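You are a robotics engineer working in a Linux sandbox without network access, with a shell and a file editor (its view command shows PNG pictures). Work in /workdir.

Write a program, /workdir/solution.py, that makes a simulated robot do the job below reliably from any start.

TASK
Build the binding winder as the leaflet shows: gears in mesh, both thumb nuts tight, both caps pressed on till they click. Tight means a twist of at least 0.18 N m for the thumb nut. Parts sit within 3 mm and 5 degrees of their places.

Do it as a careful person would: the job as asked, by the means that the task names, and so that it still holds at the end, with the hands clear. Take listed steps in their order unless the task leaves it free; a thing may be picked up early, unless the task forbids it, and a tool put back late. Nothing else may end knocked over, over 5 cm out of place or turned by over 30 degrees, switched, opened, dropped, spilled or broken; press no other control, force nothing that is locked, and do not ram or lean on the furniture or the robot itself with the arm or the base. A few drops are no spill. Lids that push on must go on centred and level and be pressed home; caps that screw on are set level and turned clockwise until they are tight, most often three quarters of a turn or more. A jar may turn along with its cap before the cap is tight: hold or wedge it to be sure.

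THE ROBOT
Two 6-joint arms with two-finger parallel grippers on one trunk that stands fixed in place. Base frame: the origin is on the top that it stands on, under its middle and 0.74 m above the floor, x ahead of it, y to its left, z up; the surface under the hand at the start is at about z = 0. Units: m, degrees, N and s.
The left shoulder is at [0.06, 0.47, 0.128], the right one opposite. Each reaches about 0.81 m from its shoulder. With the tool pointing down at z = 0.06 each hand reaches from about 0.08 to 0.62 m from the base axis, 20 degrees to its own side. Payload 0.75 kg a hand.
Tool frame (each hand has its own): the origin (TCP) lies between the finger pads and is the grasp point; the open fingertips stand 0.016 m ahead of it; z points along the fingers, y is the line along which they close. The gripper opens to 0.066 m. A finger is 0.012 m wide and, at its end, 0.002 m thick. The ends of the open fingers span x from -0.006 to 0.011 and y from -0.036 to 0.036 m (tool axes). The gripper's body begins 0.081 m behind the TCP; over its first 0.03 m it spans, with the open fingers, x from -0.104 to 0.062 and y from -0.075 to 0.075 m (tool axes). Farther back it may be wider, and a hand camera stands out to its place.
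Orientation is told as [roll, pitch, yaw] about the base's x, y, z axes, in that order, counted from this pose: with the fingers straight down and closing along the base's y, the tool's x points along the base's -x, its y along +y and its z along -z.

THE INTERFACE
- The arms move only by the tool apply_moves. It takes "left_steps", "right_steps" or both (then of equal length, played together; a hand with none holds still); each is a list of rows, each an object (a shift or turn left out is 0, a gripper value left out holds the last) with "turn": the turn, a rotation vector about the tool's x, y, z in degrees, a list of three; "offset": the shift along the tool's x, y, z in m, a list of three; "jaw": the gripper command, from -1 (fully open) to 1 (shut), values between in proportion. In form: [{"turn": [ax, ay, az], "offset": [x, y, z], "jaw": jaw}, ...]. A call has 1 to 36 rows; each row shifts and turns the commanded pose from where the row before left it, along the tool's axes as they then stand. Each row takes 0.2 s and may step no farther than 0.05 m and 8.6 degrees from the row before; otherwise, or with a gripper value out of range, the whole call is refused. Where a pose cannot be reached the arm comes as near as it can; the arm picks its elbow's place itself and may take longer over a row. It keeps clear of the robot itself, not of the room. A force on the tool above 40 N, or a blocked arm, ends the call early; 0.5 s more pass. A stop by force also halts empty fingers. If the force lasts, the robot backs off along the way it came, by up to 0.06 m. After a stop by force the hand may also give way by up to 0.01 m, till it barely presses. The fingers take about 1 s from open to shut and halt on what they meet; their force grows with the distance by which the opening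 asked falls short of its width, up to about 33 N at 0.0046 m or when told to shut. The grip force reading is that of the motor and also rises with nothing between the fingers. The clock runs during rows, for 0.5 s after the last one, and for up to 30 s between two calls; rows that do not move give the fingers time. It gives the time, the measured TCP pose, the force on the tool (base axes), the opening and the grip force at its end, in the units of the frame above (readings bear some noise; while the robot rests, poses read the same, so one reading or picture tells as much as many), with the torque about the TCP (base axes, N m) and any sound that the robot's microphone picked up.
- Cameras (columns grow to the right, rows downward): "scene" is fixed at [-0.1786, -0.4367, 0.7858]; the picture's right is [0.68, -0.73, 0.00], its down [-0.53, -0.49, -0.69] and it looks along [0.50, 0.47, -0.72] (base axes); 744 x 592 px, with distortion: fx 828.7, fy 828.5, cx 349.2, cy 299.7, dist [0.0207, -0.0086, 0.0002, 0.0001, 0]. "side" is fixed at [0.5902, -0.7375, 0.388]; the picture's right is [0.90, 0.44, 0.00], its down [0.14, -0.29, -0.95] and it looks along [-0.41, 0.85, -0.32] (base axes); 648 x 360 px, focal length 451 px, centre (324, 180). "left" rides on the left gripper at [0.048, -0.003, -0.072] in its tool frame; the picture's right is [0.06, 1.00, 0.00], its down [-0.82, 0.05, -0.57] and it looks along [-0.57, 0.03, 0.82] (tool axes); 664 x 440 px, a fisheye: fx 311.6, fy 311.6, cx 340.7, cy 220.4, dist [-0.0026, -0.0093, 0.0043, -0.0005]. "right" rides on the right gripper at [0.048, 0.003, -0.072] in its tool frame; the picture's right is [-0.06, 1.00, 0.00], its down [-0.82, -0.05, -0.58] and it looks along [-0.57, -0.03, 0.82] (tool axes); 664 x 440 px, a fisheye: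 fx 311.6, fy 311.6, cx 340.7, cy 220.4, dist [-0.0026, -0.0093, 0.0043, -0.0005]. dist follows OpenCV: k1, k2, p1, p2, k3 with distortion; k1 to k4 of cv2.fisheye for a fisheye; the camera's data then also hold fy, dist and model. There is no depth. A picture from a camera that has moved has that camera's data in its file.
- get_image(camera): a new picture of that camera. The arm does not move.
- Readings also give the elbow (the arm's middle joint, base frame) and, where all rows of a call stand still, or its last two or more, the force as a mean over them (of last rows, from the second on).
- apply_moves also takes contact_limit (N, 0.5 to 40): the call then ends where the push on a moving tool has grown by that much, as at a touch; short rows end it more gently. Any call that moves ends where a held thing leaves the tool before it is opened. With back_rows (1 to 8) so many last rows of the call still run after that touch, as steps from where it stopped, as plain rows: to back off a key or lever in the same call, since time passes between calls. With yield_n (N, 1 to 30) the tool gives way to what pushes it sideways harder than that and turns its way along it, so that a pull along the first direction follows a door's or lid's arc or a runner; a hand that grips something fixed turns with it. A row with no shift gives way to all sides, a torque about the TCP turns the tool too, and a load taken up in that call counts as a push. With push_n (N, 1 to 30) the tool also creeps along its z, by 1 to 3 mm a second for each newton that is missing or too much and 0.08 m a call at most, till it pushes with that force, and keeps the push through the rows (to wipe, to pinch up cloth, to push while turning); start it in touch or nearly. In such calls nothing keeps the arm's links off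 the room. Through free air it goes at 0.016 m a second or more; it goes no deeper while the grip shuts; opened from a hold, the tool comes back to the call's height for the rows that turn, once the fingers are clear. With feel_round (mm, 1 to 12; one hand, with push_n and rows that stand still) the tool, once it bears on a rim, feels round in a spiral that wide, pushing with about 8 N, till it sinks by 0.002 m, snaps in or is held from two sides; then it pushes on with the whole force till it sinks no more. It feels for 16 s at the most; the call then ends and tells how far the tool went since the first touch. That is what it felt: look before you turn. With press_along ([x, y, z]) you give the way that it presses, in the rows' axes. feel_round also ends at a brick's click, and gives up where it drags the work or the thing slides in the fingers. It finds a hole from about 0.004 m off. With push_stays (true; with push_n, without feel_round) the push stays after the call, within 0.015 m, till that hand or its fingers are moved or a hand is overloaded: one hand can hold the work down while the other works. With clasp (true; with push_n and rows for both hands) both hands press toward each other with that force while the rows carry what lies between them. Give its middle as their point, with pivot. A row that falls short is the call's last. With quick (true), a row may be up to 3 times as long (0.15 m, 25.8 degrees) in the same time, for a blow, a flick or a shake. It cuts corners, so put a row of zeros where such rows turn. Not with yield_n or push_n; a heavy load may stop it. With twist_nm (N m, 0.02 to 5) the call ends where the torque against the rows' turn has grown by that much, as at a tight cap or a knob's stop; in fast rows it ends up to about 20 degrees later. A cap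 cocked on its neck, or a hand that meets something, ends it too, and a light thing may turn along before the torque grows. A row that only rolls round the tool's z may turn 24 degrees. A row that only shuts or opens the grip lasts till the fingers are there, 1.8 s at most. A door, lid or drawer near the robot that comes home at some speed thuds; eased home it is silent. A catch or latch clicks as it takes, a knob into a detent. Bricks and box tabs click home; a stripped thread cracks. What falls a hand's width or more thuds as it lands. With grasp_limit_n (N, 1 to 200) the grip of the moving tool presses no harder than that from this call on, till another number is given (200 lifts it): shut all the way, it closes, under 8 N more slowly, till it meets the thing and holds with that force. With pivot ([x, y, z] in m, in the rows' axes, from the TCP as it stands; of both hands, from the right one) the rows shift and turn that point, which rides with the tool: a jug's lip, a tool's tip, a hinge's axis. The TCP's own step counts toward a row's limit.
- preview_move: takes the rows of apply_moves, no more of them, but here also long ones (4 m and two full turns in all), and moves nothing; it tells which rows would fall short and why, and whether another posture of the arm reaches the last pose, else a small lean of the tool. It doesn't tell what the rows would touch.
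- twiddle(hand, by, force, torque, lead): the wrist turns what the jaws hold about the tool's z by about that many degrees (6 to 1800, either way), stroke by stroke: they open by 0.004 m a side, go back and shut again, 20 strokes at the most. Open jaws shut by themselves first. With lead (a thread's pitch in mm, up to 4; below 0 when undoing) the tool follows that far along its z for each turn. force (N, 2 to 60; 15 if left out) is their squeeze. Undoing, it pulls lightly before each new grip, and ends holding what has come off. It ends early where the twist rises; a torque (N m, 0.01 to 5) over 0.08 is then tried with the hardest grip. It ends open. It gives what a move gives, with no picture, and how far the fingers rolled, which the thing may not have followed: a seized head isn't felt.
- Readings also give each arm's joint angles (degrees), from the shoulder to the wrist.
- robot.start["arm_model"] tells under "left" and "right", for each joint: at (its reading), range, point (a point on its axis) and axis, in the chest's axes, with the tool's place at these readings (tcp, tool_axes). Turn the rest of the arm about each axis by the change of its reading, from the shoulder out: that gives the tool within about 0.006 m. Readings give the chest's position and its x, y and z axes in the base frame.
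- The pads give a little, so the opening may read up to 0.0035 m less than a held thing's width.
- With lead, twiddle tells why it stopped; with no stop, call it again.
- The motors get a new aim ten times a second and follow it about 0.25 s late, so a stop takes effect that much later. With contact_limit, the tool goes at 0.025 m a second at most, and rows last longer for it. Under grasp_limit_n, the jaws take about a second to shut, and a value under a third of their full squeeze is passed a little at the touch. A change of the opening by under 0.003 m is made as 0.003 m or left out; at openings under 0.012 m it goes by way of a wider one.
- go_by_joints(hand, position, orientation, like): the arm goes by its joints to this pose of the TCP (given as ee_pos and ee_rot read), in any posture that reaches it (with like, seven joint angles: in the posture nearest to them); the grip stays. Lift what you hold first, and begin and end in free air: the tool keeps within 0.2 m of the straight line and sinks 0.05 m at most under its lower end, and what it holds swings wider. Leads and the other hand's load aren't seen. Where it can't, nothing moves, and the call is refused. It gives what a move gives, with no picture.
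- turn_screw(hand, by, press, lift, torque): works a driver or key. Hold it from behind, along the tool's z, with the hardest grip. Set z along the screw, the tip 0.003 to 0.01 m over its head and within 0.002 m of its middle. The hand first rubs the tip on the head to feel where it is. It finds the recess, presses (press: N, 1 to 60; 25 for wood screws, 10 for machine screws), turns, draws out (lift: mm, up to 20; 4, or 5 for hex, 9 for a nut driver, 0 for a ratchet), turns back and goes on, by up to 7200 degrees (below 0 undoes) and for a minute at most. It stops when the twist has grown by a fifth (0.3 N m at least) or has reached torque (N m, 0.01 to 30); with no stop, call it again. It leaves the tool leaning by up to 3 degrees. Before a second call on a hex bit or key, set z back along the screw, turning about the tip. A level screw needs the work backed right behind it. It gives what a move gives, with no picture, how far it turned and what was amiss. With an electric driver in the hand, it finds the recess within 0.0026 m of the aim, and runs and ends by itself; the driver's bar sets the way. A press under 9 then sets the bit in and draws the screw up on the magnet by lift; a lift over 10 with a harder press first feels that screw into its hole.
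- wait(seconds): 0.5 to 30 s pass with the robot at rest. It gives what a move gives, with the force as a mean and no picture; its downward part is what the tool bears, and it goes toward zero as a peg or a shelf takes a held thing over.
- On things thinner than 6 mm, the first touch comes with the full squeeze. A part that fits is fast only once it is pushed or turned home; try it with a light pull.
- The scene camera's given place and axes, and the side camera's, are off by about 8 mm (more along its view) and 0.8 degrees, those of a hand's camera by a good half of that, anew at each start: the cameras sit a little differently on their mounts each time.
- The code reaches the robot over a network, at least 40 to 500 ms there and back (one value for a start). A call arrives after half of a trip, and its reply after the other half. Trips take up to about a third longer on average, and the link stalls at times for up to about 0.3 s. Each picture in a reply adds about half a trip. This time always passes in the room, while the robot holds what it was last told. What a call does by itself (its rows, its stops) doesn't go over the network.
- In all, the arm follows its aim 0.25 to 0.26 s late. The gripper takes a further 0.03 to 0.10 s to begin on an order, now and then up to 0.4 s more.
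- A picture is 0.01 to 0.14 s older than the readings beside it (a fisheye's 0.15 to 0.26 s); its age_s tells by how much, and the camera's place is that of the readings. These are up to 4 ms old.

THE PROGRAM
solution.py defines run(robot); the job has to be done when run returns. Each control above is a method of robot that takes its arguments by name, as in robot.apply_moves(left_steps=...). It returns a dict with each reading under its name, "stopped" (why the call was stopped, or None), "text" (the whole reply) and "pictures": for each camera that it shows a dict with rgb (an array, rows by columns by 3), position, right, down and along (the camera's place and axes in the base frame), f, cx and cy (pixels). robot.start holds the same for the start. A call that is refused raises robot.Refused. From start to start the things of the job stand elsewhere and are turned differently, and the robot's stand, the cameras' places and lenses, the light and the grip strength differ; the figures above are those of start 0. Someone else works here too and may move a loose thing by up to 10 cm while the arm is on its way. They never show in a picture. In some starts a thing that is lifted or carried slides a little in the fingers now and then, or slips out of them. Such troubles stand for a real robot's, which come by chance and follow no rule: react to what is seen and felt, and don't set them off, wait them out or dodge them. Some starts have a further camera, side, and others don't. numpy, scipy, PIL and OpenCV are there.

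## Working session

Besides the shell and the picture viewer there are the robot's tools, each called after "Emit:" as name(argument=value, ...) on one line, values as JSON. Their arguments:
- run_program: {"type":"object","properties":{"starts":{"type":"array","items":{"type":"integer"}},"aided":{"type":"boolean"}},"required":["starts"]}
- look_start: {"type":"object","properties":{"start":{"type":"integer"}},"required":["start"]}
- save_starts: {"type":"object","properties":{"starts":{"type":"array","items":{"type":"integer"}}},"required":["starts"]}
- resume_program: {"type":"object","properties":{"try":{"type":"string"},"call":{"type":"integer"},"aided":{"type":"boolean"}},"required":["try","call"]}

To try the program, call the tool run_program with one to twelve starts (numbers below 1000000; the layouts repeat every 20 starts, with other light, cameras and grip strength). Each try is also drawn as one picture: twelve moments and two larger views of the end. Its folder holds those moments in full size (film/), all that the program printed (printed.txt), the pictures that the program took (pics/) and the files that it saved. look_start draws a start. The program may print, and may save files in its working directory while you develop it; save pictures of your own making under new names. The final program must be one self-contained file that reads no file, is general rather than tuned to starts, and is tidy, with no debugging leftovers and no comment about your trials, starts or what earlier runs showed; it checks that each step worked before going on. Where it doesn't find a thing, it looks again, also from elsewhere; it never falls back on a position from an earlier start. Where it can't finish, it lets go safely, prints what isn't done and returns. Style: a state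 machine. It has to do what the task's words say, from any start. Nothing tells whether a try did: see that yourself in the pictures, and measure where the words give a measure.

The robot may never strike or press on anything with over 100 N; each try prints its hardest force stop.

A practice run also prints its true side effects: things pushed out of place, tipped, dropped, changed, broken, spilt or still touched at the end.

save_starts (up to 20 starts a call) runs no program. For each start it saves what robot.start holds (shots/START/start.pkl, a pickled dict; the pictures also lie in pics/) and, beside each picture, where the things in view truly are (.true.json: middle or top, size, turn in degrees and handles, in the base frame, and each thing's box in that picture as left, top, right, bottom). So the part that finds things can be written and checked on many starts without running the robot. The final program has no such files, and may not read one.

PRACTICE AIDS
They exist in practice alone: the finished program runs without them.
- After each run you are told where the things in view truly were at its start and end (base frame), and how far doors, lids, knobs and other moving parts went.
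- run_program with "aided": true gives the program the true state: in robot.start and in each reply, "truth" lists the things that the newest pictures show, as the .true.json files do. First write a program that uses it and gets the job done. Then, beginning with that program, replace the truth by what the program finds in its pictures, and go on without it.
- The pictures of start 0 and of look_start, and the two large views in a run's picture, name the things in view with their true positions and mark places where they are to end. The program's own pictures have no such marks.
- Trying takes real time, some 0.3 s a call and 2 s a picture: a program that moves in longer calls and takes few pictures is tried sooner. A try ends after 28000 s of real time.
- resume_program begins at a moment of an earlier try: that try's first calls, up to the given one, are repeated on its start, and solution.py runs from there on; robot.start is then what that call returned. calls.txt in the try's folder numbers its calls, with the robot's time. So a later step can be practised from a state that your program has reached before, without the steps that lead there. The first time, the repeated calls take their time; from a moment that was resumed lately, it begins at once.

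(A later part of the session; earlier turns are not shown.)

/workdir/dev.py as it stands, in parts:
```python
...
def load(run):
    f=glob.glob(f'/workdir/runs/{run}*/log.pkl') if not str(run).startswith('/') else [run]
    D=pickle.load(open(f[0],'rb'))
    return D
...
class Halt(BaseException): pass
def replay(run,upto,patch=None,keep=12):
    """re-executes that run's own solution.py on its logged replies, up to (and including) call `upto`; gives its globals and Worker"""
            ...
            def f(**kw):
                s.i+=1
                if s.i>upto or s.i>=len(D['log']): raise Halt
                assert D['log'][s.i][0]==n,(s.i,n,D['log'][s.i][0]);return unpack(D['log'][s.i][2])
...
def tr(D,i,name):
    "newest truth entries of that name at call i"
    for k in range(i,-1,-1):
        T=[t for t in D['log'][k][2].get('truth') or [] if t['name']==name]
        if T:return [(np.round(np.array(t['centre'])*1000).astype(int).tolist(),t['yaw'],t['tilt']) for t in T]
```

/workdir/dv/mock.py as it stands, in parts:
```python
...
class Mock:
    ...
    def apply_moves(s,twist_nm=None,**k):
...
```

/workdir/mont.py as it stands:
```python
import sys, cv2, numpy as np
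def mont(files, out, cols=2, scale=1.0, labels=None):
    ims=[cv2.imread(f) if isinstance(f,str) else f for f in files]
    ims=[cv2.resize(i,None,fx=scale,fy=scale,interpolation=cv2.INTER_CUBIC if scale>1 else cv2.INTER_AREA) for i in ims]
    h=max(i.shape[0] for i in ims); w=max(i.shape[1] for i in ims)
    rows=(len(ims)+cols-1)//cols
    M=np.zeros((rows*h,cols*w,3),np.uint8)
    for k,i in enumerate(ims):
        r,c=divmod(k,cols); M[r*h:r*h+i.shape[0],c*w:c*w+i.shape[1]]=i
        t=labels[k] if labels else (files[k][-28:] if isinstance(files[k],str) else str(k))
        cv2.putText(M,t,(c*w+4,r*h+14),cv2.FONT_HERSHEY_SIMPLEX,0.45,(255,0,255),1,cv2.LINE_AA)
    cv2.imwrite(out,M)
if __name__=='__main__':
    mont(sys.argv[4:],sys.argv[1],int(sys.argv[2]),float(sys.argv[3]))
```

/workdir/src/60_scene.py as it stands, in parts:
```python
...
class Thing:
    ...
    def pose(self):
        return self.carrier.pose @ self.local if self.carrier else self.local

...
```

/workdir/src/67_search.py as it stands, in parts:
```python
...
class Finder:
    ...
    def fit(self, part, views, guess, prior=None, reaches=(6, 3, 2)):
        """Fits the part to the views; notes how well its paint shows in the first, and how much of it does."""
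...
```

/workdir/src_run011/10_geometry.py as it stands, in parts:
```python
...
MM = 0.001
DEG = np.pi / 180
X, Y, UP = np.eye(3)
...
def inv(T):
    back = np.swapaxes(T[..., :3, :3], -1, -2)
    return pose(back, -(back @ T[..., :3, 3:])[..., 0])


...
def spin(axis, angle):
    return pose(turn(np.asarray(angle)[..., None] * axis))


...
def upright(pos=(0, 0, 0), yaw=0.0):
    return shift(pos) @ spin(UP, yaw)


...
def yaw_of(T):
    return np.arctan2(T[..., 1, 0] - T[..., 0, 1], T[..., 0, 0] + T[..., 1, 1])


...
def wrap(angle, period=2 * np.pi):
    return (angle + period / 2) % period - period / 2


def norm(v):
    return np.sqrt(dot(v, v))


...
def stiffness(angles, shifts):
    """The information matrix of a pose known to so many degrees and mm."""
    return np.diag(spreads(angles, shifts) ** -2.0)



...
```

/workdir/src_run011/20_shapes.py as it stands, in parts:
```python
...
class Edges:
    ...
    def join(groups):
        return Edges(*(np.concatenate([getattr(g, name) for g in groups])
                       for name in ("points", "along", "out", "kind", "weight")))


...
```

```bash
cd /workdir; cat src/10_geometry.py | sed -n 1,157p | grep -E "^def |^class |^[A-Z_]+ ?=" ; cat src/50_kinematics.py; cat dv/mock.py
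```

```text
MM = 0.001
DEG = np.pi / 180
FINGERS_DOWN = np.diag([-1.0, 1.0, -1.0])
class Trouble(Exception):
class Stopped(Trouble):
def pose(rot=np.eye(3), pos=(0, 0, 0)):
def shift(pos):
def inv(T):
def apply(T, points):
def turn(vector):
def turn_of(rot):
def spin(axis, angle):
def nudge(x):
def nudge_of(T):
def adjoint(T):
def between(A, B, share):
def eased(steps):
def upright(pos=(0, 0, 0), yaw=0.0):
def frame(axes, pos):
def yaw_of(T):
def tilt_of(T):
def wrap(angle, period=2 * np.pi):
def norm(v):
def unit(v):
def dot(a, b):
def angle_about(axis, a, b):
def lattice(*axes):
def span(half, step):
def circle(radius, count=16):
def ramp(value, zero, one):
def spreads(angles, shifts):
def stiffness(angles, shifts):
def say(*words): pass

# ---------------------------------------------------------------- kinematics

class Chain:
    """One arm's geometry: waist, shoulder, elbow and three wrist joints whose axes meet."""
    USED = [0, 1, 3, 4, 5, 6]

    def __init__(self, model, chest):
        self.at = np.radians(model["at"])[self.USED]
        self.range = np.radians(model["range"])[self.USED]
        self.points = apply(chest, np.array(model["point"])[self.USED])
        self.axes = unit(np.array(model["axis"])[self.USED]) @ chest[:3, :3].T
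        self.tool = chest @ frame(model["tool_axes"], model["tcp"])
        self.wrist = apply(inv(self.tool), self.points[4])

    def joint(self, index, change):
        rot = turn(change[..., None] * self.axes[index])
        return pose(rot, self.points[index] - rot @ self.points[index])

    def links(self, q):
        """How each link has moved from where the model has it."""
        moves = [self.joint(index, q[..., index] - self.at[index]) for index in range(6)]
        return list(itertools.accumulate(moves, np.matmul))

    def forward(self, q):
        return self.links(q)[5] @ self.tool

    def inverse(self, T):
        """The joint angles for a tool pose, elbow up; not numbers where it is out of reach."""
        axes, shoulder, elbow, wrist = self.axes, *self.points[[1, 2, 4]]
        goal = apply(T, self.wrist) - shoulder
        waist = angle_about(axes[0], wrist - shoulder, goal)
        goal = (turn(-waist[..., None] * axes[0]) @ goal[..., None])[..., 0]
        upper, fore = elbow - shoulder, wrist - elbow
        bend = angle_about(axes[2], upper, fore)
        cosine = (dot(goal, goal) - upper @ upper - fore @ fore) / (2 * norm(upper) * norm(fore))
        fold = np.sign(bend) * np.arccos(np.clip(cosine, -1, 1)) - bend
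        lift = angle_about(axes[1], upper + turn(fold[..., None] * axes[2]) @ fore, goal)
        arm = self.joint(0, waist) @ self.joint(1, lift) @ self.joint(2, fold)
        rest = (inv(arm) @ T @ inv(self.tool))[..., :3, :3]
        pointing = rest @ axes[5]
        crook = angle_about(axes[4], axes[3], axes[5])
        pitch = np.sign(crook) * np.arccos(np.clip(pointing @ axes[3], -1, 1)) - crook
        twist = angle_about(axes[3], turn(pitch[..., None] * axes[4]) @ axes[5], pointing)
        rest = inv(self.joint(3, twist) @ self.joint(4, pitch))[..., :3, :3] @ rest
        roll = angle_about(axes[5], axes[4], rest @ axes[4])
        q = wrap(self.at + np.stack([waist, lift, fold, twist, pitch, roll], -1))
        return np.where(np.abs(cosine[..., None]) < 1, q, np.nan)

    def room(self, q):
        """The least angle between any joint and the end of its range."""
        return np.nan_to_num(np.minimum(q - self.range[:, 0], self.range[:, 1] - q).min(-1), nan=-1.0)


class Calibration:
    """Where the hand truly is for given joint readings, learnt from what its camera sees.

    The unknowns are the joints' offsets, the place of the arm's foot and that of the hand on its flange."""
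    NOISE = spreads(0.12, 0.35)

    def __init__(self, chain):
        self.chain = chain
        self.x = np.zeros(18)
        self.prior = np.diag(np.r_[np.full(6, 3 * DEG), spreads((0.5, 0.5, 6), (30, 30, 3)), spreads(0.5, 2)] ** -2.0)
        self.information = self.prior
        self.sightings = []
        self.local = np.eye(4)

    def model(self, q, x):
        return nudge(x[..., 6:12]) @ self.chain.forward(q + x[..., :6]) @ nudge(x[..., 12:])

    def tool(self, q):
        return self.model(q, self.x) @ self.local

    def joints(self, T):
        flange = inv(nudge(self.x[6:12])) @ T @ inv(nudge(self.x[12:]) @ self.local)
        return self.chain.inverse(flange) - self.x[:6]

    def slopes(self, q):
        varied = self.model(q[..., None, :], self.x + 1e-5 * np.eye(18))
        return np.swapaxes(nudge_of(inv(self.model(q, self.x))[..., None, :, :] @ varied), -1, -2) / 1e-5

    def doubt(self, q):
        """The covariance of the tool's pose, in its own frame."""
        slopes = self.slopes(q)
        return slopes @ np.linalg.solve(self.information, slopes.T) + np.diag((2 * self.NOISE) ** 2)

    def learn(self, q, tool, covariance):
        weight = np.linalg.inv(covariance + np.diag(self.NOISE ** 2))
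        self.sightings = self.sightings[:8] + self.sightings[8:][-30:] + [(q, tool, weight)]
        self.solve()

    def solve(self):
        q, tools, weights = map(np.array, zip(*self.sightings))
        trust = np.ones(len(q))
        for sweep in range(5):
            misses, slopes = nudge_of(inv(self.model(q, self.x)) @ tools), self.slopes(q)
            if sweep > 1:
                trust = 1 / (1 + np.einsum("ni,nij,nj->n", misses, weights, misses) / 15)
            pulls = np.swapaxes(slopes, 1, 2) @ weights * trust[:, None, None]
            self.information = self.prior + (pulls @ slopes).sum(0)
            push = np.einsum("nij,nj->i", pulls, misses) - self.prior @ self.x
            self.x = self.x + np.linalg.solve(self.information, push)

    def pin(self, q, tool):
        """Makes the model agree exactly with the newest sighting."""
        self.local = inv(self.model(q, self.x)) @ tool

    def rebase(self, change):
        self.sightings = [(q, change @ tool, weight) for q, tool, weight in self.sightings]
        self.x[6:12] = nudge_of(change @ nudge(self.x[6:12]))
        self.solve()
        self.local = np.eye(4)

from dev import *
import traceback
D=load('006');st=unpack(D['log'][0][2]);V=len(sys.argv)>2;OUT=[]
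def say(*w):
    s=' '.join(('%.1f'%x if isinstance(x,float) else str(np.round(x,1)) if isinstance(x,np.ndarray) else str(x)) for x in w)
    if V:print(s)
    if w[0] in('left','right'):OUT.append('%s%.0f%s'%(w[0][0],w[3],'' if w[1] else '>'))
    if w[0] in('TROUBLE','  shunned:','no view'):OUT.append('['+s+']')
for _f in sorted(glob.glob('/workdir/src/[2-9]*.py')): exec(compile(open(_f).read(),_f,'exec'))
def truths(k):
    T={}
    for c in('left','right','side','scene'):
        try:
            for t in json.load(open(f'shots/{k}/pics/000_{c}.true.json'))['things']:T[t['name'],tuple(t['centre'])]=t
        except FileNotFoundError: pass
    return list(T.values())
def truth_pose(p,T):
    ts=sorted([t for t in T if t['name']=={'reel':'binding reel'}.get(p.name,p.name)],key=lambda t:t['centre'][1])
    if not ts:return upright((.36,-.2,.012))
    t=ts[-1 if p.seat[1]>0 else 0];c=np.array(t['centre']);yaw=(t['yaw']+90*(p.name=='bridge plate'))*DEG
    if len(ts)==1 and p.name=='thumb nut' and p.seat[1]<0:c=np.array([.38,-.03,.02])
    ax=Y*-1 if c[0]<.25 and abs(c[1])<.4 else Y if c[0]>.48 else -X
    R=turn(ax*t['tilt']*DEG)@turn(UP*yaw)
    return pose(R,c-R@np.array([.02*(p.name=='crank'),0,t['size'][2]/2]))
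class Mock:
    class Refused(Exception):pass
    start=st
    def __init__(s):s.C={h:readpose(st,h) for h in('left','right')};s.gap={h:.066 for h in s.C};s.clock=0;s.turns=0;s.calls=0
    def reply(s,**k):
        r=dict(stopped=None,clock=s.clock)
        for h,C in s.C.items():
            r[h+'_ee_pos']=C[:3,3];r[h+'_ee_rot']=Rotation.from_matrix(C[:3,:3]@FINGERS_DOWN).as_euler('xyz',degrees=True);r[h+'_finger_gap']=s.gap[h];r[h+'_torque']=[0,0,.35*(s.turns>2190)];r[h+'_wrist_force']=[0,0,0]
        return {**r,**k}
    def wait(s,seconds):return s.reply()
    def preview_move(s,**k):return {}
    def apply_moves(s,twist_nm=None,**k):
        (h,rows),=k.items();h=h[:-6];assert len(rows)<=36;s.clock+=.2*len(rows)+.8;s.calls+=1
        for row in rows:
            t=np.array(row.get('turn',[0,0,0]));o=row.get('offset',[0,0,0]);assert norm(np.array(o,float))<.05 and (norm(t)<8.6 or not any(t[:2]) and abs(t[2])<24),row
            s.C[h]=s.C[h]@pose(turn(t*DEG),o)
            if 'jaw' in row:s.gap[h]=s.job.part.width-.001 if row['jaw']==1 else .033*(1-row['jaw'])
            if twist_nm:
                s.turns+=t[2]
                if s.turns>2190:return s.reply(stopped='torque')
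        p=s.job.part
        if isinstance(p,Nut) and p.carrier in s.job.worker.arms:s.turns=0
        if isinstance(p,Cap) and p.carrier in s.job.worker.arms and p.over_seat(s.job.scene.base) and (s.C[h]@p.local)[2,3]<.012+p.seat[2]+.001:return s.reply(heard='snap')
        return s.reply()
class FV:oriented=True;pose=np.eye(4)
for k in eval(sys.argv[1]):
    T=truths(k);R=Mock();J=R.job=Job(R);S=J.scene;OUT.clear();t0=time.time()
    def look(a):
        R.clock+=.5;R.calls+=1
        for th,n,z in((S.board,'grey project board',0),(S.base,'winder base',.012)):
            t=[t for t in T if t['name']==n][0];th.put(upright((*t['centre'][:2],z),(t['yaw']+90)*DEG))
        a.calibration.sightings.append(0);return FV
    J.worker.look=look
    for a in J.worker.arms:a.find_mount=lambda p:1;a.calibration.rebase=lambda c:0;a.sag*=0;a.LEAD=a.LEAD*0
    F=J.finder;F.find=lambda p,v:p.put(truth_pose(p,T));F.vote=F.follow=F.follow_held=lambda *a:True;F.showing=lambda v,T:v
    def seated(p,v):
        if p.fastened:p.put(S.base.pose@shift(p.seat),S.base)
        return True
    F.follow_seated=seated
    try:J.run()
    except Exception:print(traceback.format_exc()[-900:])
    print(k,' '.join(OUT),'clock %.0f calls %d cpu %.0f'%(R.clock,R.calls,time.time()-t0),flush=True)
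```

```bash
cd /workdir; cat > t.py <<'E'
from dev import *
D=load('015_start52')
for i in range(218,243):
    n,kw,r=D['log'][i]
    side=[k[:-6] for k in kw if k.endswith('_steps')]
    s=side[0] if side else ''
    if s:
        rows=kw[s+'_steps'];tz=sum(x.get('turn',[0,0,0])[2] for x in rows)
        print(i,n,s,len(rows),'%.1f'%tz,[x['jaw'] for x in rows if 'jaw' in x],kw.get('twist_nm'),'|',r[s+'_ee_rot'],r[s+'_torque'],r[s+'_finger_gap'],r[s+'_gripper_force'],(r['stopped'] or '')[:70], [(t['yaw'],round(t['centre'][2],4)) for t in r.get('truth') or [] if t['name']=='thumb nut'])
    else: print(i,n,[(t['yaw'],t['centre']) for t in r.get('truth') or [] if t['name']=='thumb nut'])
print(D['log'][225][2]['text'])
print([t for t in D['log'][242][2]['truth'] if t['name']=='thumb nut'])
E
python3 t.py; sed -n 220,228p runs/015_start52/calls.txt | cut -c1-200; ls runs/015_start52
```

```text
218 apply_moves right 2 0.0 [-0.209090909090909] None | [1.6, -2.0, -100.5] [-0.14, 0.2, -0.04] 0.0403 0.1  [(-157.0, 0.02), (130.0, 0.069)]
219 apply_moves right 15 -320.0 [] None | [2.5, -0.8, -141.1] [0.01, 0.05, -0.02] 0.0403 0.0  [(-157.0, 0.02), (130.0, 0.069)]
220 get_image [(-157.0, [0.33, 0.229, 0.02]), (130.0, [0.305, -0.075, 0.069])]
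221 apply_moves right 8 0.4 [] None | [2.3, -0.6, -140.9] [0.15, -0.19, 0.0] 0.0403 0.1  [(-157.0, 0.02), (130.0, 0.069)]
222 apply_moves right 6 -0.1 [] None | [2.3, -0.5, -140.9] [0.06, -0.12, 0.04] 0.0403 0.2  [(-157.0, 0.02), (130.0, 0.069)]
223 apply_moves right 2 0.0 [1.0] None | [2.2, -0.3, -140.8] [-0.16, 0.22, -0.03] 0.0253 24.4  [(-157.0, 0.02), (130.0, 0.069)]
224 apply_moves right 5 -0.1 [] None | [2.2, -0.2, -140.9] [0.19, -0.14, -0.02] 0.0253 24.6  [(-157.0, 0.02), (130.0, 0.069)]
225 apply_moves right 23 319.9 [] 0.15 | [0.3, -2.1, -68.1] [0.13, -0.14, -0.19] 0.0248 24.8 stopped in row 21 (right hand): the torque grew by the amount asked; t [(-157.0, 0.02), (-145.0, 0.068)]
226 apply_moves right 2 0.0 [-0.209090909090909] None | [0.3, -2.2, -66.8] [0.24, -0.09, -0.05] 0.0398 0.0  [(-157.0, 0.02), (-145.0, 0.068)]
227 apply_moves right 8 -152.2 [] None | [-1.3, 1.6, 85.4] [-0.03, -0.02, -0.01] 0.0398 0.0  [(-157.0, 0.02), (-145.0, 0.068)]
228 get_image [(-157.0, [0.33, 0.229, 0.02]), (-145.0, [0.305, -0.075, 0.068])]
229 apply_moves right 4 -1.3 [] None | [-1.4, 1.6, 86.7] [0.18, -0.1, 0.01] 0.0398 0.1  [(-157.0, 0.02), (-145.0, 0.068)]
230 apply_moves right 6 -1.3 [] None | [-1.3, 1.7, 87.8] [-0.01, -0.01, 0.0] 0.0398 0.0  [(-157.0, 0.02), (-145.0, 0.068)]
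231 apply_moves right 4 -1.0 [] None | [-0.9, 1.8, 88.9] [0.0, -0.07, 0.02] 0.0398 0.0  [(-157.0, 0.02), (-145.0, 0.068)]
232 apply_moves right 4 2.4 [] None | [-1.0, 1.8, 86.8] [-0.2, 0.14, -0.03] 0.0398 0.0  [(-157.0, 0.02), (-145.0, 0.068)]
233 apply_moves right 4 -0.2 [] None | [-1.1, 1.6, 86.8] [-0.2, 0.11, 0.0] 0.0398 0.1  [(-157.0, 0.02), (-145.0, 0.068)]
234 apply_moves right 6 0.0 [] None | [-1.1, 1.6, 86.8] [0.22, -0.13, 0.04] 0.0398 0.0  [(-157.0, 0.02), (-145.0, 0.068)]
235 apply_moves right 4 0.1 [] None | [-1.2, 1.2, 86.7] [-0.28, 0.1, 0.04] 0.0398 0.1  [(-157.0, 0.02), (-145.0, 0.068)]
236 apply_moves right 2 0.0 [1.0] None | [-1.2, 1.2, 86.6] [-0.12, 0.11, -0.01] 0.025 24.7  [(-157.0, 0.02), (-145.0, 0.068)]
237 apply_moves right 5 -0.0 [] None | [-1.2, 1.2, 86.6] [-0.03, 0.13, -0.01] 0.025 24.9  [(-157.0, 0.02), (-145.0, 0.068)]
238 apply_moves right 35 50.0 [] 0.25 | [-1.6, 0.9, 47.2] [0.18, -0.17, 0.04] 0.0245 25.1 stopped in row 30 (right hand): the torque grew by the amount asked; t [(-157.0, 0.02), (-149.0, 0.068)]
239 apply_moves right 6 5.0 [] None | [-1.8, 0.9, 42.9] [-0.02, 0.02, 0.08] 0.0243 25.0  [(-157.0, 0.02), (-150.0, 0.068)]
240 apply_moves right 2 0.0 [-0.209090909090909] None | [-1.8, 0.8, 42.7] [-0.23, 0.05, 0.01] 0.0403 0.1  [(-157.0, 0.02), (-150.0, 0.068)]
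241 apply_moves right 9 -0.2 [] None | [-1.8, 0.8, 42.4] [0.22, -0.1, 0.0] 0.0403 0.1  [(-157.0, 0.02), (-150.0, 0.068)]
242 get_image [(-157.0, [0.33, 0.229, 0.02]), (-150.0, [0.305, -0.075, 0.068])]
clock: 438.9
left_ee_pos: [0.3951, 0.3506, 0.1999]
left_ee_rot: [-2.3, -3.2, -11.7]
left_wrist_force: [0.3, 0.2, -0.2]
left_torque: [0.0, -0.03, 0.01]
left_finger_gap: 0.0537
left_gripper_force: 0.0
left_joint angles: [18.5, -2.6, 0.0, 98.6, 1.9, 80.6, 6.4]
left_elbow: [0.103, 0.4549, 0.43]
right_ee_pos: [0.3073, -0.0784, 0.0835]
right_ee_rot: [0.3, -2.1, -68.1]
right_wrist_force: [-1.2, -2.8, 0.4]
right_torque: [0.13, -0.14, -0.19]
right_finger_gap: 0.0248
right_gripper_force: 24.8
right_joint angles: [58.5, 25.0, 0.0, 82.7, -1.9, 73.2, 127.1]
right_elbow: [0.1541, -0.3158, 0.3749]
right joints allow a turn about the tool's z of: [50.0, -300.0]
chest position: [0.0001, 0.0, 0.128]
chest axes: [[1.0, 0.0, 0.0], [0.0, 1.0, 0.0], [0.0, 0.0, 1.0]]
stopped in row 21 (right hand): the torque grew by the amount asked; the commanded pose is now the measured one
[{'name': 'thumb nut', 'centre': [0.33, 0.229, 0.02], 'size': [0.026, 0.026, 0.016], 'yaw': -157.0, 'tilt': 0, 'foot_top_z': [0.012, 0.028]}, {'name': 'thumb nut', 'centre': [0.305, -0.075, 0.068], 'size': [0.026, 0.026, 0.016], 'yaw': -150.0, 'tilt': 0, 'foot_top_z': [0.06, 0.076]}]
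220 426.5 s get_image
221 429.0 s apply_moves
222 430.9 s apply_moves
223 432.4 s apply_moves
224 434.0 s apply_moves
225 438.9 s apply_moves
226 440.2 s apply_moves
227 442.4 s apply_moves
228 442.6 s get_image
calls.txt
film
film.png
lines.txt
log.pkl
pics
printed.txt
solution.py
```

```bash
cd /workdir; cp solution.py sol_dev015.py; cat > solution.py <<'E'
import numpy as np
def run(robot):
    def nut():
        r=robot.get_image(camera='right')
        return [t['yaw'] for t in r['truth'] if t['name']=='thumb nut' and t['centre'][2]>.05]
    out=[]
    def roll(a,step,tag,pic=True,**k):
        n=max(1,int(abs(a)/step+.99))
        r=robot.apply_moves(right_steps=[{'turn':[0,0,a/n]}]*n+[{}]*2,**k)
        out.append('%s %+.0f q%.1f t%.2f g%.1f %s %s'%(tag,a,r['right_joint angles'][6],r['right_torque'][2],r['right_finger_gap']*1e3,nut() if pic else '',(r['stopped'] or '')[:10]))
        return r
    def jaw(j): robot.apply_moves(right_steps=[{'jaw':j},{}])
    roll(255,15,'fast')
    for i in range(24): roll(2,1,'f')
    for i in range(8): roll(-1,1,'b')
    jaw(-.2);roll(-130,20,'open');jaw(1)
    for i in range(14): roll(3,1,'f')
    for i in range(22): roll(-1.5,1,'b')
    open('out.txt','w').write('\n'.join(out))
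E
```

```text
(no output)
```

Emit:
resume_program(try="015_start52", call=224, aided=true)

```text
start 52: the program ran to its end; ended at 558 s after 142 calls; force stops 0; side effects: none; picture: runs/016_start52/film.png
truly, at the start (base frame, m): large gear middle [0.179, 0.109, 0.036], turned -99.0 degrees; small gear middle [0.163, 0.213, 0.036], turned -73.0 degrees; middle gear middle [0.204, 0.332, 0.023], turned -79.0 degrees; bridge plate middle [0.445, 0.05, 0.028], turned -90.0 degrees; crank middle [0.386, -0.221, 0.032], turned -15.0 degrees; binding reel middle [0.313, 0.334, 0.024], turned -62.0 degrees; thumb nut middle [0.33, 0.229, 0.02], turned -157.0 degrees; thumb nut middle [0.495, -0.156, 0.02], turned -135.0 degrees; crank cap middle [0.388, -0.054, 0.019], turned -49.0 degrees; reel cap middle [0.425, 0.255, 0.019], turned -90.0 degrees; winder base middle [0.305, 0.05, 0.041], turned -90.0 degrees; grey project board middle [0.35, 0.05, 0.012], turned -90.0 degrees; winder leaflet middle [0.625, 0.05, 0.133], turned -90.0 degrees; turned star flag middle [0.395, -0.394, 0.001], its own corners [[0.422, -0.432, 0.001], [0.421, -0.356, 0.001], [0.322, -0.394, 0.0], [0.322, -0.394, 0.0]], 100% lying open; turned holly flag middle [0.267, -0.396, 0.001], its own corners [[0.291, -0.435, 0.001], [0.294, -0.36, 0.001], [0.194, -0.393, 0.0], [0.194, -0.393, 0.0]], 100% lying open
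truly, at the end (base frame, m): large gear middle [0.312, 0.003, 0.056], turned 2.0 degrees; small gear middle [0.308, 0.106, 0.061], turned -116.0 degrees; middle gear middle [0.31, 0.063, 0.041], turned -89.0 degrees; bridge plate middle [0.31, 0.055, 0.056], turned -88.0 degrees; crank middle [0.386, -0.221, 0.032], turned -15.0 degrees; binding reel middle [0.313, 0.334, 0.024], turned -62.0 degrees; thumb nut middle [0.33, 0.229, 0.02], turned -157.0 degrees; thumb nut middle [0.315, -0.07, 0.068], turned -147.0 degrees; crank cap middle [0.388, -0.054, 0.019], turned -49.0 degrees; reel cap middle [0.425, 0.255, 0.019], turned -90.0 degrees; winder base middle [0.31, 0.055, 0.041], turned -88.0 degrees; grey project board middle [0.35, 0.05, 0.012], turned -90.0 degrees; turned holly flag middle [0.267, -0.396, 0.001], its own corners [[0.291, -0.435, 0.001], [0.294, -0.36, 0.001], [0.194, -0.393, 0.0], [0.194, -0.393, 0.0]], 100% lying open; turned star flag middle [0.395, -0.394, 0.001], its own corners [[0.422, -0.432, 0.001], [0.421, -0.356, 0.001], [0.322, -0.394, 0.0], [0.322, -0.394, 0.0]], 100% lying open; winder leaflet middle [0.625, 0.05, 0.133], turned -90.0 degrees; turned deer flag middle [0.394, -0.505, 0.001], its own corners [[0.42, -0.543, 0.001], [0.42, -0.467, 0.001], [0.32, -0.505, 0.001], [0.32, -0.505, 0.001]], 100% lying open
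```

```bash
cd /workdir; cat runs/016_start52/out.txt | column -c 200
```

```text
bash: column: command not found
```

```bash
cd /workdir; cat runs/016_start52/out.txt | sed 's/\.0\]/]/' | paste - - - 
```

```text
fast +255 q94.8 t-0.01 g25.0 [-123] 	f +2 q96.8 t0.05 g25.0 [-125] 	f +2 q98.6 t0.09 g25.0 [-127] 
f +2 q100.3 t0.07 g25.0 [-128] 	f +2 q102.3 t0.08 g25.0 [-130] 	f +2 q104.2 t0.05 g25.0 [-132] 
f +2 q106.3 t0.10 g25.0 [-134] 	f +2 q108.5 t0.10 g25.0 [-135] 	f +2 q110.2 t0.10 g25.0 [-136] 
f +2 q112.1 t0.11 g25.0 [-138] 	f +2 q114.0 t0.12 g25.0 [-138] 	f +2 q116.2 t0.09 g25.0 [-140] 
f +2 q118.0 t0.10 g25.0 [-141] 	f +2 q120.1 t0.11 g25.0 [-142] 	f +2 q121.8 t0.20 g24.8 [-143] 
f +2 q124.1 t0.14 g24.8 [-143] 	f +2 q125.9 t0.20 g24.8 [-144] 	f +2 q127.9 t0.15 g24.8 [-145] 
f +2 q130.0 t0.18 g24.8 [-145] 	f +2 q131.7 t0.15 g25.0 [-146] 	f +2 q133.5 t0.18 g25.0 [-146] 
f +2 q135.4 t0.24 g25.0 [-147] 	f +2 q137.6 t0.28 g25.0 [-148] 	f +2 q139.4 t0.28 g25.0 [-149] 
f +2 q141.2 t0.29 g25.0 [-150] 	b -1 q141.3 t0.11 g25.0 [-150] 	b -1 q141.3 t0.00 g25.0 [-150] 
b -1 q140.8 t-0.11 g25.0 [-150] 	b -1 q140.1 t-0.10 g25.0 [-150] 	b -1 q138.8 t-0.11 g25.0 [-150] 
b -1 q138.2 t-0.14 g25.0 [-150] 	b -1 q137.2 t-0.17 g25.0 [-150] 	b -1 q136.3 t-0.16 g25.0 [-149] 
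open -130 q5.2 t-0.02 g40.0 [-149] 	f +3 q6.9 t0.12 g25.3 [-149] 	f +3 q10.3 t0.04 g25.0 [-150] 
f +3 q13.2 t0.11 g25.0 [-150] 	f +3 q15.9 t0.19 g25.0 [-150] 	f +3 q18.8 t0.14 g25.0 [-150] 
f +3 q21.9 t0.18 g24.8 [-150] 	f +3 q25.0 t0.10 g24.8 [-150] 	f +3 q27.7 t0.20 g24.8 [-150] 
f +3 q30.8 t0.20 g24.8 [-151] 	f +3 q33.8 t0.18 g24.8 [-151] 	f +3 q37.4 t0.09 g24.3 [-151] 
f +3 q40.2 t0.09 g24.0 [-151] 	f +3 q42.7 t0.19 g23.8 [-151] 	f +3 q45.5 t0.14 g23.5 [-151] 
b -2 q45.5 t0.03 g23.5 [-152] 	b -2 q44.8 t-0.14 g23.2 [-151] 	b -2 q43.3 t-0.11 g23.0 [-151] 
b -2 q41.8 t-0.06 g23.0 [-151] 	b -2 q40.5 t-0.13 g22.7 [-151] 	b -2 q39.3 t-0.22 g22.7 [-151] 
b -2 q38.3 t-0.22 g22.5 [-151] 	b -2 q35.7 t-0.10 g22.2 [-151] 	b -2 q34.4 t-0.14 g22.0 [-151] 
b -2 q33.4 t-0.17 g21.7 [-151] 	b -2 q32.3 t-0.26 g21.7 [-151] 	b -2 q30.3 t-0.19 g21.5 [-150] 
b -2 q29.4 t-0.24 g21.5 [-150] 	b -2 q27.7 t-0.24 g21.3 [-150] 	b -2 q25.4 t-0.17 g20.8 [-150] 
b -2 q24.0 t-0.15 g20.5 [-150] 	b -2 q22.9 t-0.25 g20.3 [-150] 	b -2 q21.0 t-0.16 g20.0 [-150] 
b -2 q19.9 t-0.22 g19.8 [-149] 	b -2 q18.7 t-0.22 g19.8 [-149] 	b -2 q15.8 t0.02 g0.0 [-147] stopped in
b -2 q14.3 t0.03 g0.0 [-147] 		
```

```bash
cd /workdir; for d in runs/015_*; do echo $d $(grep -E "slow|final| True \[" $d/lines.txt | grep -E "slow|final|stroke" | sed 's/\[.*//; s/^[0-9]* //; s/stroke/|S/' | tr '\n' ' '); done; cat > t.py <<'E'
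from dev import *
import re
for k in (40,41,43,44,45,52):
    D=load(f'015_start{k}');L=D['log']
    for i,(n,kw,r) in enumerate(L):
        if kw.get('twist_nm',0)>0.16:
            s=[k[:-6] for k in kw if k.endswith('_steps')][0]
            print(k,i,s,'F',L[i-1][2][s+'_gripper_force'],'gap',L[i-1][2][s+'_finger_gap'],r[s+'_finger_gap'],r[s+'_wrist_force'],L[i+1][2][s+'_wrist_force'],(r['stopped'] or '')[8:18],[[t['yaw'] for t in L[j][2].get('truth') or [] if t['name']=='thumb nut' and t['centre'][2]>.05] for j in (i-1,i,i+1)])
    del D,L
E
python3 t.py
```

```text
runs/015_start40 |S 278.8 -24.7 25.1 True slow 1.6 -12.3 24.9 True final 3.6 29.1 |S -269.5 -22.6 24.6 True slow -5.2 -10.7 24.9 True final -7.4 34.3
runs/015_start41 |S 274.1 -20.0 24.8 True slow 7.9 -21.2 24.7 True final 9.8 27.9 |S -286.1 -24.7 24.8 True slow -28.6 -6.8 24.8 True final -30.6 39.1
runs/015_start43 |S 280.3 -20.6 24.8 True slow 48.4 26.0 25.2 False slow 13.8 0.8 25.2 True final 16.3 33.1 |S -291.0 2.0 22.4 True slow -48.7 14.4 24.8 False slow -48.6 17.2 24.8 False |S -11.5 -6.2 23.5 True slow -20.9 -5.1 24.8 True final -23.6 30.9
runs/015_start44 |S 282.6 -22.9 24.8 True slow 18.5 -5.3 24.9 True final 21.1 29.2 |S -265.7 -13.0 24.8 True slow -17.0 -13.7 24.9 True final -18.7 33.5
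runs/015_start45 |S 267.0 -18.1 24.6 True slow 8.3 -0.7 24.8 True final 10.7 33.0 |S -276.9 -3.0 23.5 True slow -49.1 15.9 25.1 False slow -30.7 -1.3 24.8 True final -32.7 37.7
runs/015_start48 |S 275.0 -14.2 25.3 True slow 48.7 25.0 24.6 False slow 28.9 -19.6 24.8 True final 31.9 15.6 |S -275.8 -18.7 24.8 True slow -47.8 26.9 25.1 False slow -26.0 -1.8 24.4 True final -28.3 30.3
runs/015_start50
runs/015_start52 |S 287.0 -19.7 24.8 True slow 39.5 3.3 24.5 True final 43.9 8.1 |S -287.4 -14.9 25.0 True slow -14.9 -7.4 25.3 True final -17.6 25.4
40 223 right F 33.0 gap 0.0248 0.0249 [-2.7, -3.5, -0.3] [-1.6, -3.4, -0.1] in row 4 ( [[131.0], [131.0], [131.0]]
40 336 left F 33.0 gap 0.0249 0.0249 [1.0, -0.8, 2.2] [-0.3, -0.7, 1.4] in row 6 ( [[-14.0, 131.0], [-17.0, 131.0], [-18.0, 131.0]]
41 291 right F 32.8 gap 0.0247 0.0247 [-3.9, -6.4, 0.2] [-0.1, -1.2, 0.0] in row 8 ( [[49.0], [46.0], [46.0]]
41 391 left F 32.7 gap 0.0252 0.0248 [-0.5, 0.5, 2.0] [-0.1, -0.7, 1.6] in row 22  [[-142.0, 46.0], [-143.0, 46.0], [-143.0, 46.0]]
43 270 right F 27.9 gap 0.0248 0.0252 [1.3, 2.1, 7.1] [-1.2, -0.8, 1.5]  [[-67.0], [-69.0], [-69.0]]
43 279 right F 27.9 gap 0.0248 0.0252 [-0.9, -3.3, 0.2] [0.1, -0.5, 0.2] in row 12  [[-69.0], [-70.0], [-70.0]]
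43 429 left F 27.9 gap 0.0248 0.0248 [-0.8, -0.8, 6.0] [-1.7, 0.7, 2.1]  [[-71.0, -69.0], [-73.0, -69.0], [-73.0, -69.0]]
43 438 left F 27.7 gap 0.0248 0.0248 [-0.3, -1.8, 6.6] [0.4, -1.2, 2.1]  [[-73.0, -69.0], [-75.0, -69.0], [-75.0, -69.0]]
43 457 left F 27.7 gap 0.0252 0.0248 [1.0, 0.4, 0.6] [-3.3, 3.3, 0.0] in row 16  [[-75.0, -69.0], [-75.0, -69.0], [-75.0, -69.0]]
44 264 right F 32.7 gap 0.0248 0.0249 [-2.7, -3.3, -0.1] [2.4, 2.7, 3.0] in row 15  [[-27.0], [-33.0], [-34.0]]
44 358 left F 33.2 gap 0.0248 0.0249 [-0.4, 1.7, 0.4] [0.4, 0.2, 1.5] in row 14  [[124.0, -34.0], [113.0, -34.0], [112.0, -34.0]]
45 249 right F 33.3 gap 0.0248 0.0248 [2.0, 2.8, 3.4] [-1.1, -2.0, 0.5] in row 8 ( [[57.0], [49.0], [48.0]]
45 353 left F 32.6 gap 0.0251 0.0251 [-2.1, 0.9, 5.6] [-0.7, 1.0, 1.5]  [[31.0, 48.0], [30.0, 48.0], [30.0, 48.0]]
45 362 left F 32.8 gap 0.0251 0.0248 [0.2, -0.4, 1.0] [-0.4, 1.1, 0.7] in row 23  [[30.0, 48.0], [29.0, 48.0], [29.0, 48.0]]
52 238 right F 24.9 gap 0.025 0.0245 [-1.3, -2.6, 0.1] [1.3, 1.8, 2.7] in row 30  [[-145.0], [-149.0], [-150.0]]
52 327 left F 24.5 gap 0.0248 0.0253 [-1.2, 0.1, 0.8] [-2.1, 2.1, 0.6] in row 13  [[-172.0, -150.0], [-174.0, -150.0], [-174.0, -150.0]]
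```

```bash
cd /workdir; for d in runs/015_*; do echo $d; grep -E "turned" $d/lines.txt | sed 's/  */ /g; s/ turned//; s/ gear//' | head -12 | tr '\n' ';'; echo; done; cat patch1.py | head -20
```

```text
runs/015_start40
135 small 3.4 0.74;272 small -7.0 0.54;412 small -9.1 0.53;
runs/015_start41
385 middle 1.7 0.63;421 small -11.4 0.59;457 middle -1.6 0.61;488 small 12.1 0.59;526 reel 1.5 0.75;
runs/015_start43
114 large -2.1 0.62;146 large 2.4 0.57;146 small 6.2 0.53;171 small -19.8 0.54;286 small 10.6 0.62;490 large -2.0 0.52;490 small -10.0 0.52;578 small -10.1 0.61;
runs/015_start44
146 small 2.2 0.71;148 small -5.4 0.65;164 small 3.1 0.79;352 middle 3.4 0.59;
runs/015_start45
139 middle -1.5 0.54;155 small -1.8 0.74;169 small -11.7 0.54;345 middle 2.4 0.67;549 middle -2.7 0.68;1111 small 15.2 0.78;1240 crank -2.0 0.70;
runs/015_start48
43 large -4.5 0.84;365 small 10.1 0.52;
runs/015_start50

runs/015_start52
141 small -2.5 0.75;
import re
def sub(f,a,b,n=1):
    s=open('src/'+f).read()
    assert s.count(a)>=1,(f,a[:60])
    open('src/'+f,'w').write(s.replace(a,b) if n==0 else s.replace(a,b,n))
def between(f,a,b,new):
    s=open('src/'+f).read();i=s.index(a);j=s.index(b,i) if b else len(s)
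    open('src/'+f,'w').write(s[:i]+new+s[j:])
if __name__=='__main__':
    A='55_arm.py'
    sub(A,'''    LEAD = np.array([0.12, 0.75, 0.4, 0.15, 0.15, 0.15]) * DEG
''','''    LEAD = np.array([0.12, 0.75, 0.3, 0.15, 0.15, 0.15]) * DEG
''')
    sub(A,'''    SHOULDER, WRIST = [1], [3, 4, 5]
''','''    SHOULDER, ELBOW, WRIST = 1, 2, [3, 4, 5]
    SHOULDER_SPRING, ELBOW_SPRING = 265, 227
    WAIST_STOP = 76 * DEG
''')
    between(A,'    def forget_aim','    @property\n    def tool','')
    between(A,'    def room(self, poses)','    def rows(','''    def room(self, poses):
```

```bash
cd /workdir; cat > t.py <<'E'
from dev import *
run=sys.argv[1];D0=load(run);rec=[]
def patch(G):
    F=G['Finder'];old=F.follow_turn
    def ft(self,part,view):
        if part.name in('small gear','large gear') and norm((view.pose - part.pose)[:3, 3]) < 0.2:
            i=len(G['RR'].log)-1;t=tr(D0,i,part.name)[0][1]
            prior = stiffness((0.01, 0.01, 4), (0.3, 0.3, 0.01))
            true=upright(part.pose[:3,3],t*DEG)
            fits=[self.fit(part,[view],true@spin(UP,a*DEG),prior,(4,2)) for a in (0,-10,10)]
            sg=np.sqrt(np.linalg.inv(fits[0].information)[2,2])/DEG
            print(i,part.name[:5],'d%.0f'%(norm((view.pose - part.pose)[:3, 3])/MM),'n',fits[0].count,'sg%.1f'%sg,'cur %.0f'%(wrap(yaw_of(part.pose)-t*DEG,np.pi/2)/DEG),' '.join('%+.0f:%.2f'%(wrap(yaw_of(f.pose)-t*DEG,np.pi/2)/DEG,f.worth) for f in fits)) if part.name=='small gear' else 0
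        old(self,part,view)
    F.follow_turn=ft
replay(run,int(sys.argv[2]),patch,keep=2)
E
time python3 t.py 015_start43 600
```

```text
133 small d166 n 198 sg0.3 cur 1 +1:0.70 -8:0.45 +9:0.49
135 small d187 n 61 sg0.6 cur 1 +1:0.68 -12:0.38 +10:0.28
137 small d157 n 0 sg4.0 cur 1 -0:0.00 -10:0.00 +10:0.00
142 small d166 n 0 sg4.0 cur 2 -0:0.00 -10:0.00 +10:0.00
144 small d145 n 0 sg4.0 cur 1 -0:0.00 -10:0.00 +10:0.00
146 small d129 n 17 sg1.9 cur 1 +4:0.48 -11:0.44 +7:0.57
167 small d109 n 45 sg1.6 cur 8 -1:0.24 -10:0.30 +7:0.26
171 small d156 n 45 sg3.5 cur 8 -1:0.38 -13:0.48 +12:0.47
174 small d147 n 7 sg1.9 cur -11 -1:0.29 -10:0.00 +10:0.11
176 small d122 n 0 sg4.0 cur -11 -0:0.00 -10:0.09 +10:0.09
180 small d129 n 0 sg4.0 cur -11 -0:0.00 -10:0.09 +10:0.00
205 small d192 n 0 sg4.0 cur -11 -0:0.00 -10:0.00 +10:0.00
217 small d192 n 0 sg4.0 cur -11 -0:0.00 -10:0.00 +10:0.00
225 small d193 n 0 sg4.0 cur -11 -0:0.00 -10:0.00 +10:0.00
232 small d193 n 0 sg4.0 cur -11 -0:0.00 -10:0.00 +10:0.00
239 small d192 n 0 sg4.0 cur -11 -0:0.00 -10:0.00 +10:0.00
250 small d191 n 0 sg4.0 cur -11 -0:0.00 -10:0.00 +10:0.00
286 small d200 n 18 sg2.3 cur -11 -0:0.61 -8:0.48 +11:0.59
288 small d176 n 0 sg4.0 cur -1 -0:0.00 -10:0.00 +10:0.00
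292 small d184 n 0 sg4.0 cur -1 -0:0.00 -10:0.00 +10:0.00
294 small d190 n 0 sg4.0 cur -1 -0:0.00 -10:0.00 +10:0.00
296 small d176 n 0 sg4.0 cur -1 -0:0.00 -10:0.00 +10:0.00
302 small d176 n 0 sg4.0 cur -2 -0:0.00 -10:0.00 +10:0.00
309 small d177 n 0 sg4.0 cur -2 -0:0.00 -10:0.00 +10:0.00
318 small d177 n 0 sg4.0 cur -2 -0:0.00 -10:0.00 +10:0.00
326 small d178 n 0 sg4.0 cur -2 -0:0.00 -10:0.00 +10:0.00
332 small d177 n 0 sg4.0 cur -1 -0:0.00 -10:0.00 +10:0.00
340 small d174 n 3 sg2.9 cur -1 +2:0.15 -10:0.00 +6:0.31
348 small d171 n 4 sg2.0 cur -2 +2:0.14 -10:0.00 +6:0.10
352 small d197 n 40 sg1.8 cur -1 +1:0.46 -9:0.47 +5:0.49
355 small d156 n 0 sg4.0 cur -2 -0:0.00 -10:0.00 +10:0.00
fasten: the left hand was stopped: stopped in row 15 (left hand): the force on the tool passed its limit at 43 N (the readings are from after the stop); the commanded pose is now the measured one
369 small d154 n 0 sg4.0 cur -1 -0:0.00 -10:0.00 +10:0.00
377 small d121 n 0 sg4.0 cur -1 -0:0.00 -10:0.00 +10:0.00
384 small d123 n 0 sg4.0 cur -1 -0:0.00 -10:0.00 +10:0.00
391 small d123 n 0 sg4.0 cur -1 -0:0.00 -10:0.00 +10:0.00
399 small d122 n 0 sg4.0 cur -1 -0:0.00 -10:0.00 +10:0.00
406 small d123 n 0 sg4.0 cur -1 -0:0.00 -10:0.00 +10:0.00
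413 small d121 n 0 sg4.0 cur -1 -0:0.00 -10:0.00 +10:0.00
421 small d157 n 5 sg4.0 cur -1 +0:0.00 -9:0.07 +11:0.21
432 small d160 n 0 sg4.0 cur -1 -0:0.00 -10:0.00 +10:0.00
441 small d123 n 0 sg4.0 cur -1 -0:0.00 -10:0.00 +10:0.00
449 small d155 n 2 sg4.0 cur -2 -0:0.17 -10:0.00 +10:0.08
461 small d197 n 0 sg4.0 cur -1 -0:0.00 -10:0.00 +10:0.00
474 small d182 n 5 sg1.7 cur -1 -0:0.20 -10:0.06 +9:0.19
476 small d168 n 5 sg1.3 cur -1 +0:0.33 -7:0.12 +7:0.24
490 small d139 n 18 sg4.0 cur 1 +0:0.46 -10:0.48 +10:0.50
494 small d183 n 18 sg4.0 cur -9 +0:0.50 -10:0.59 +10:0.54
pick: the crank is not where it was
pick: the crank is not where it was
578 small d198 n 22 sg4.0 cur -9 -0:0.53 -10:0.53 +10:0.58
real	1m2.018s
user	1m2.074s
sys	0m0.344s
```

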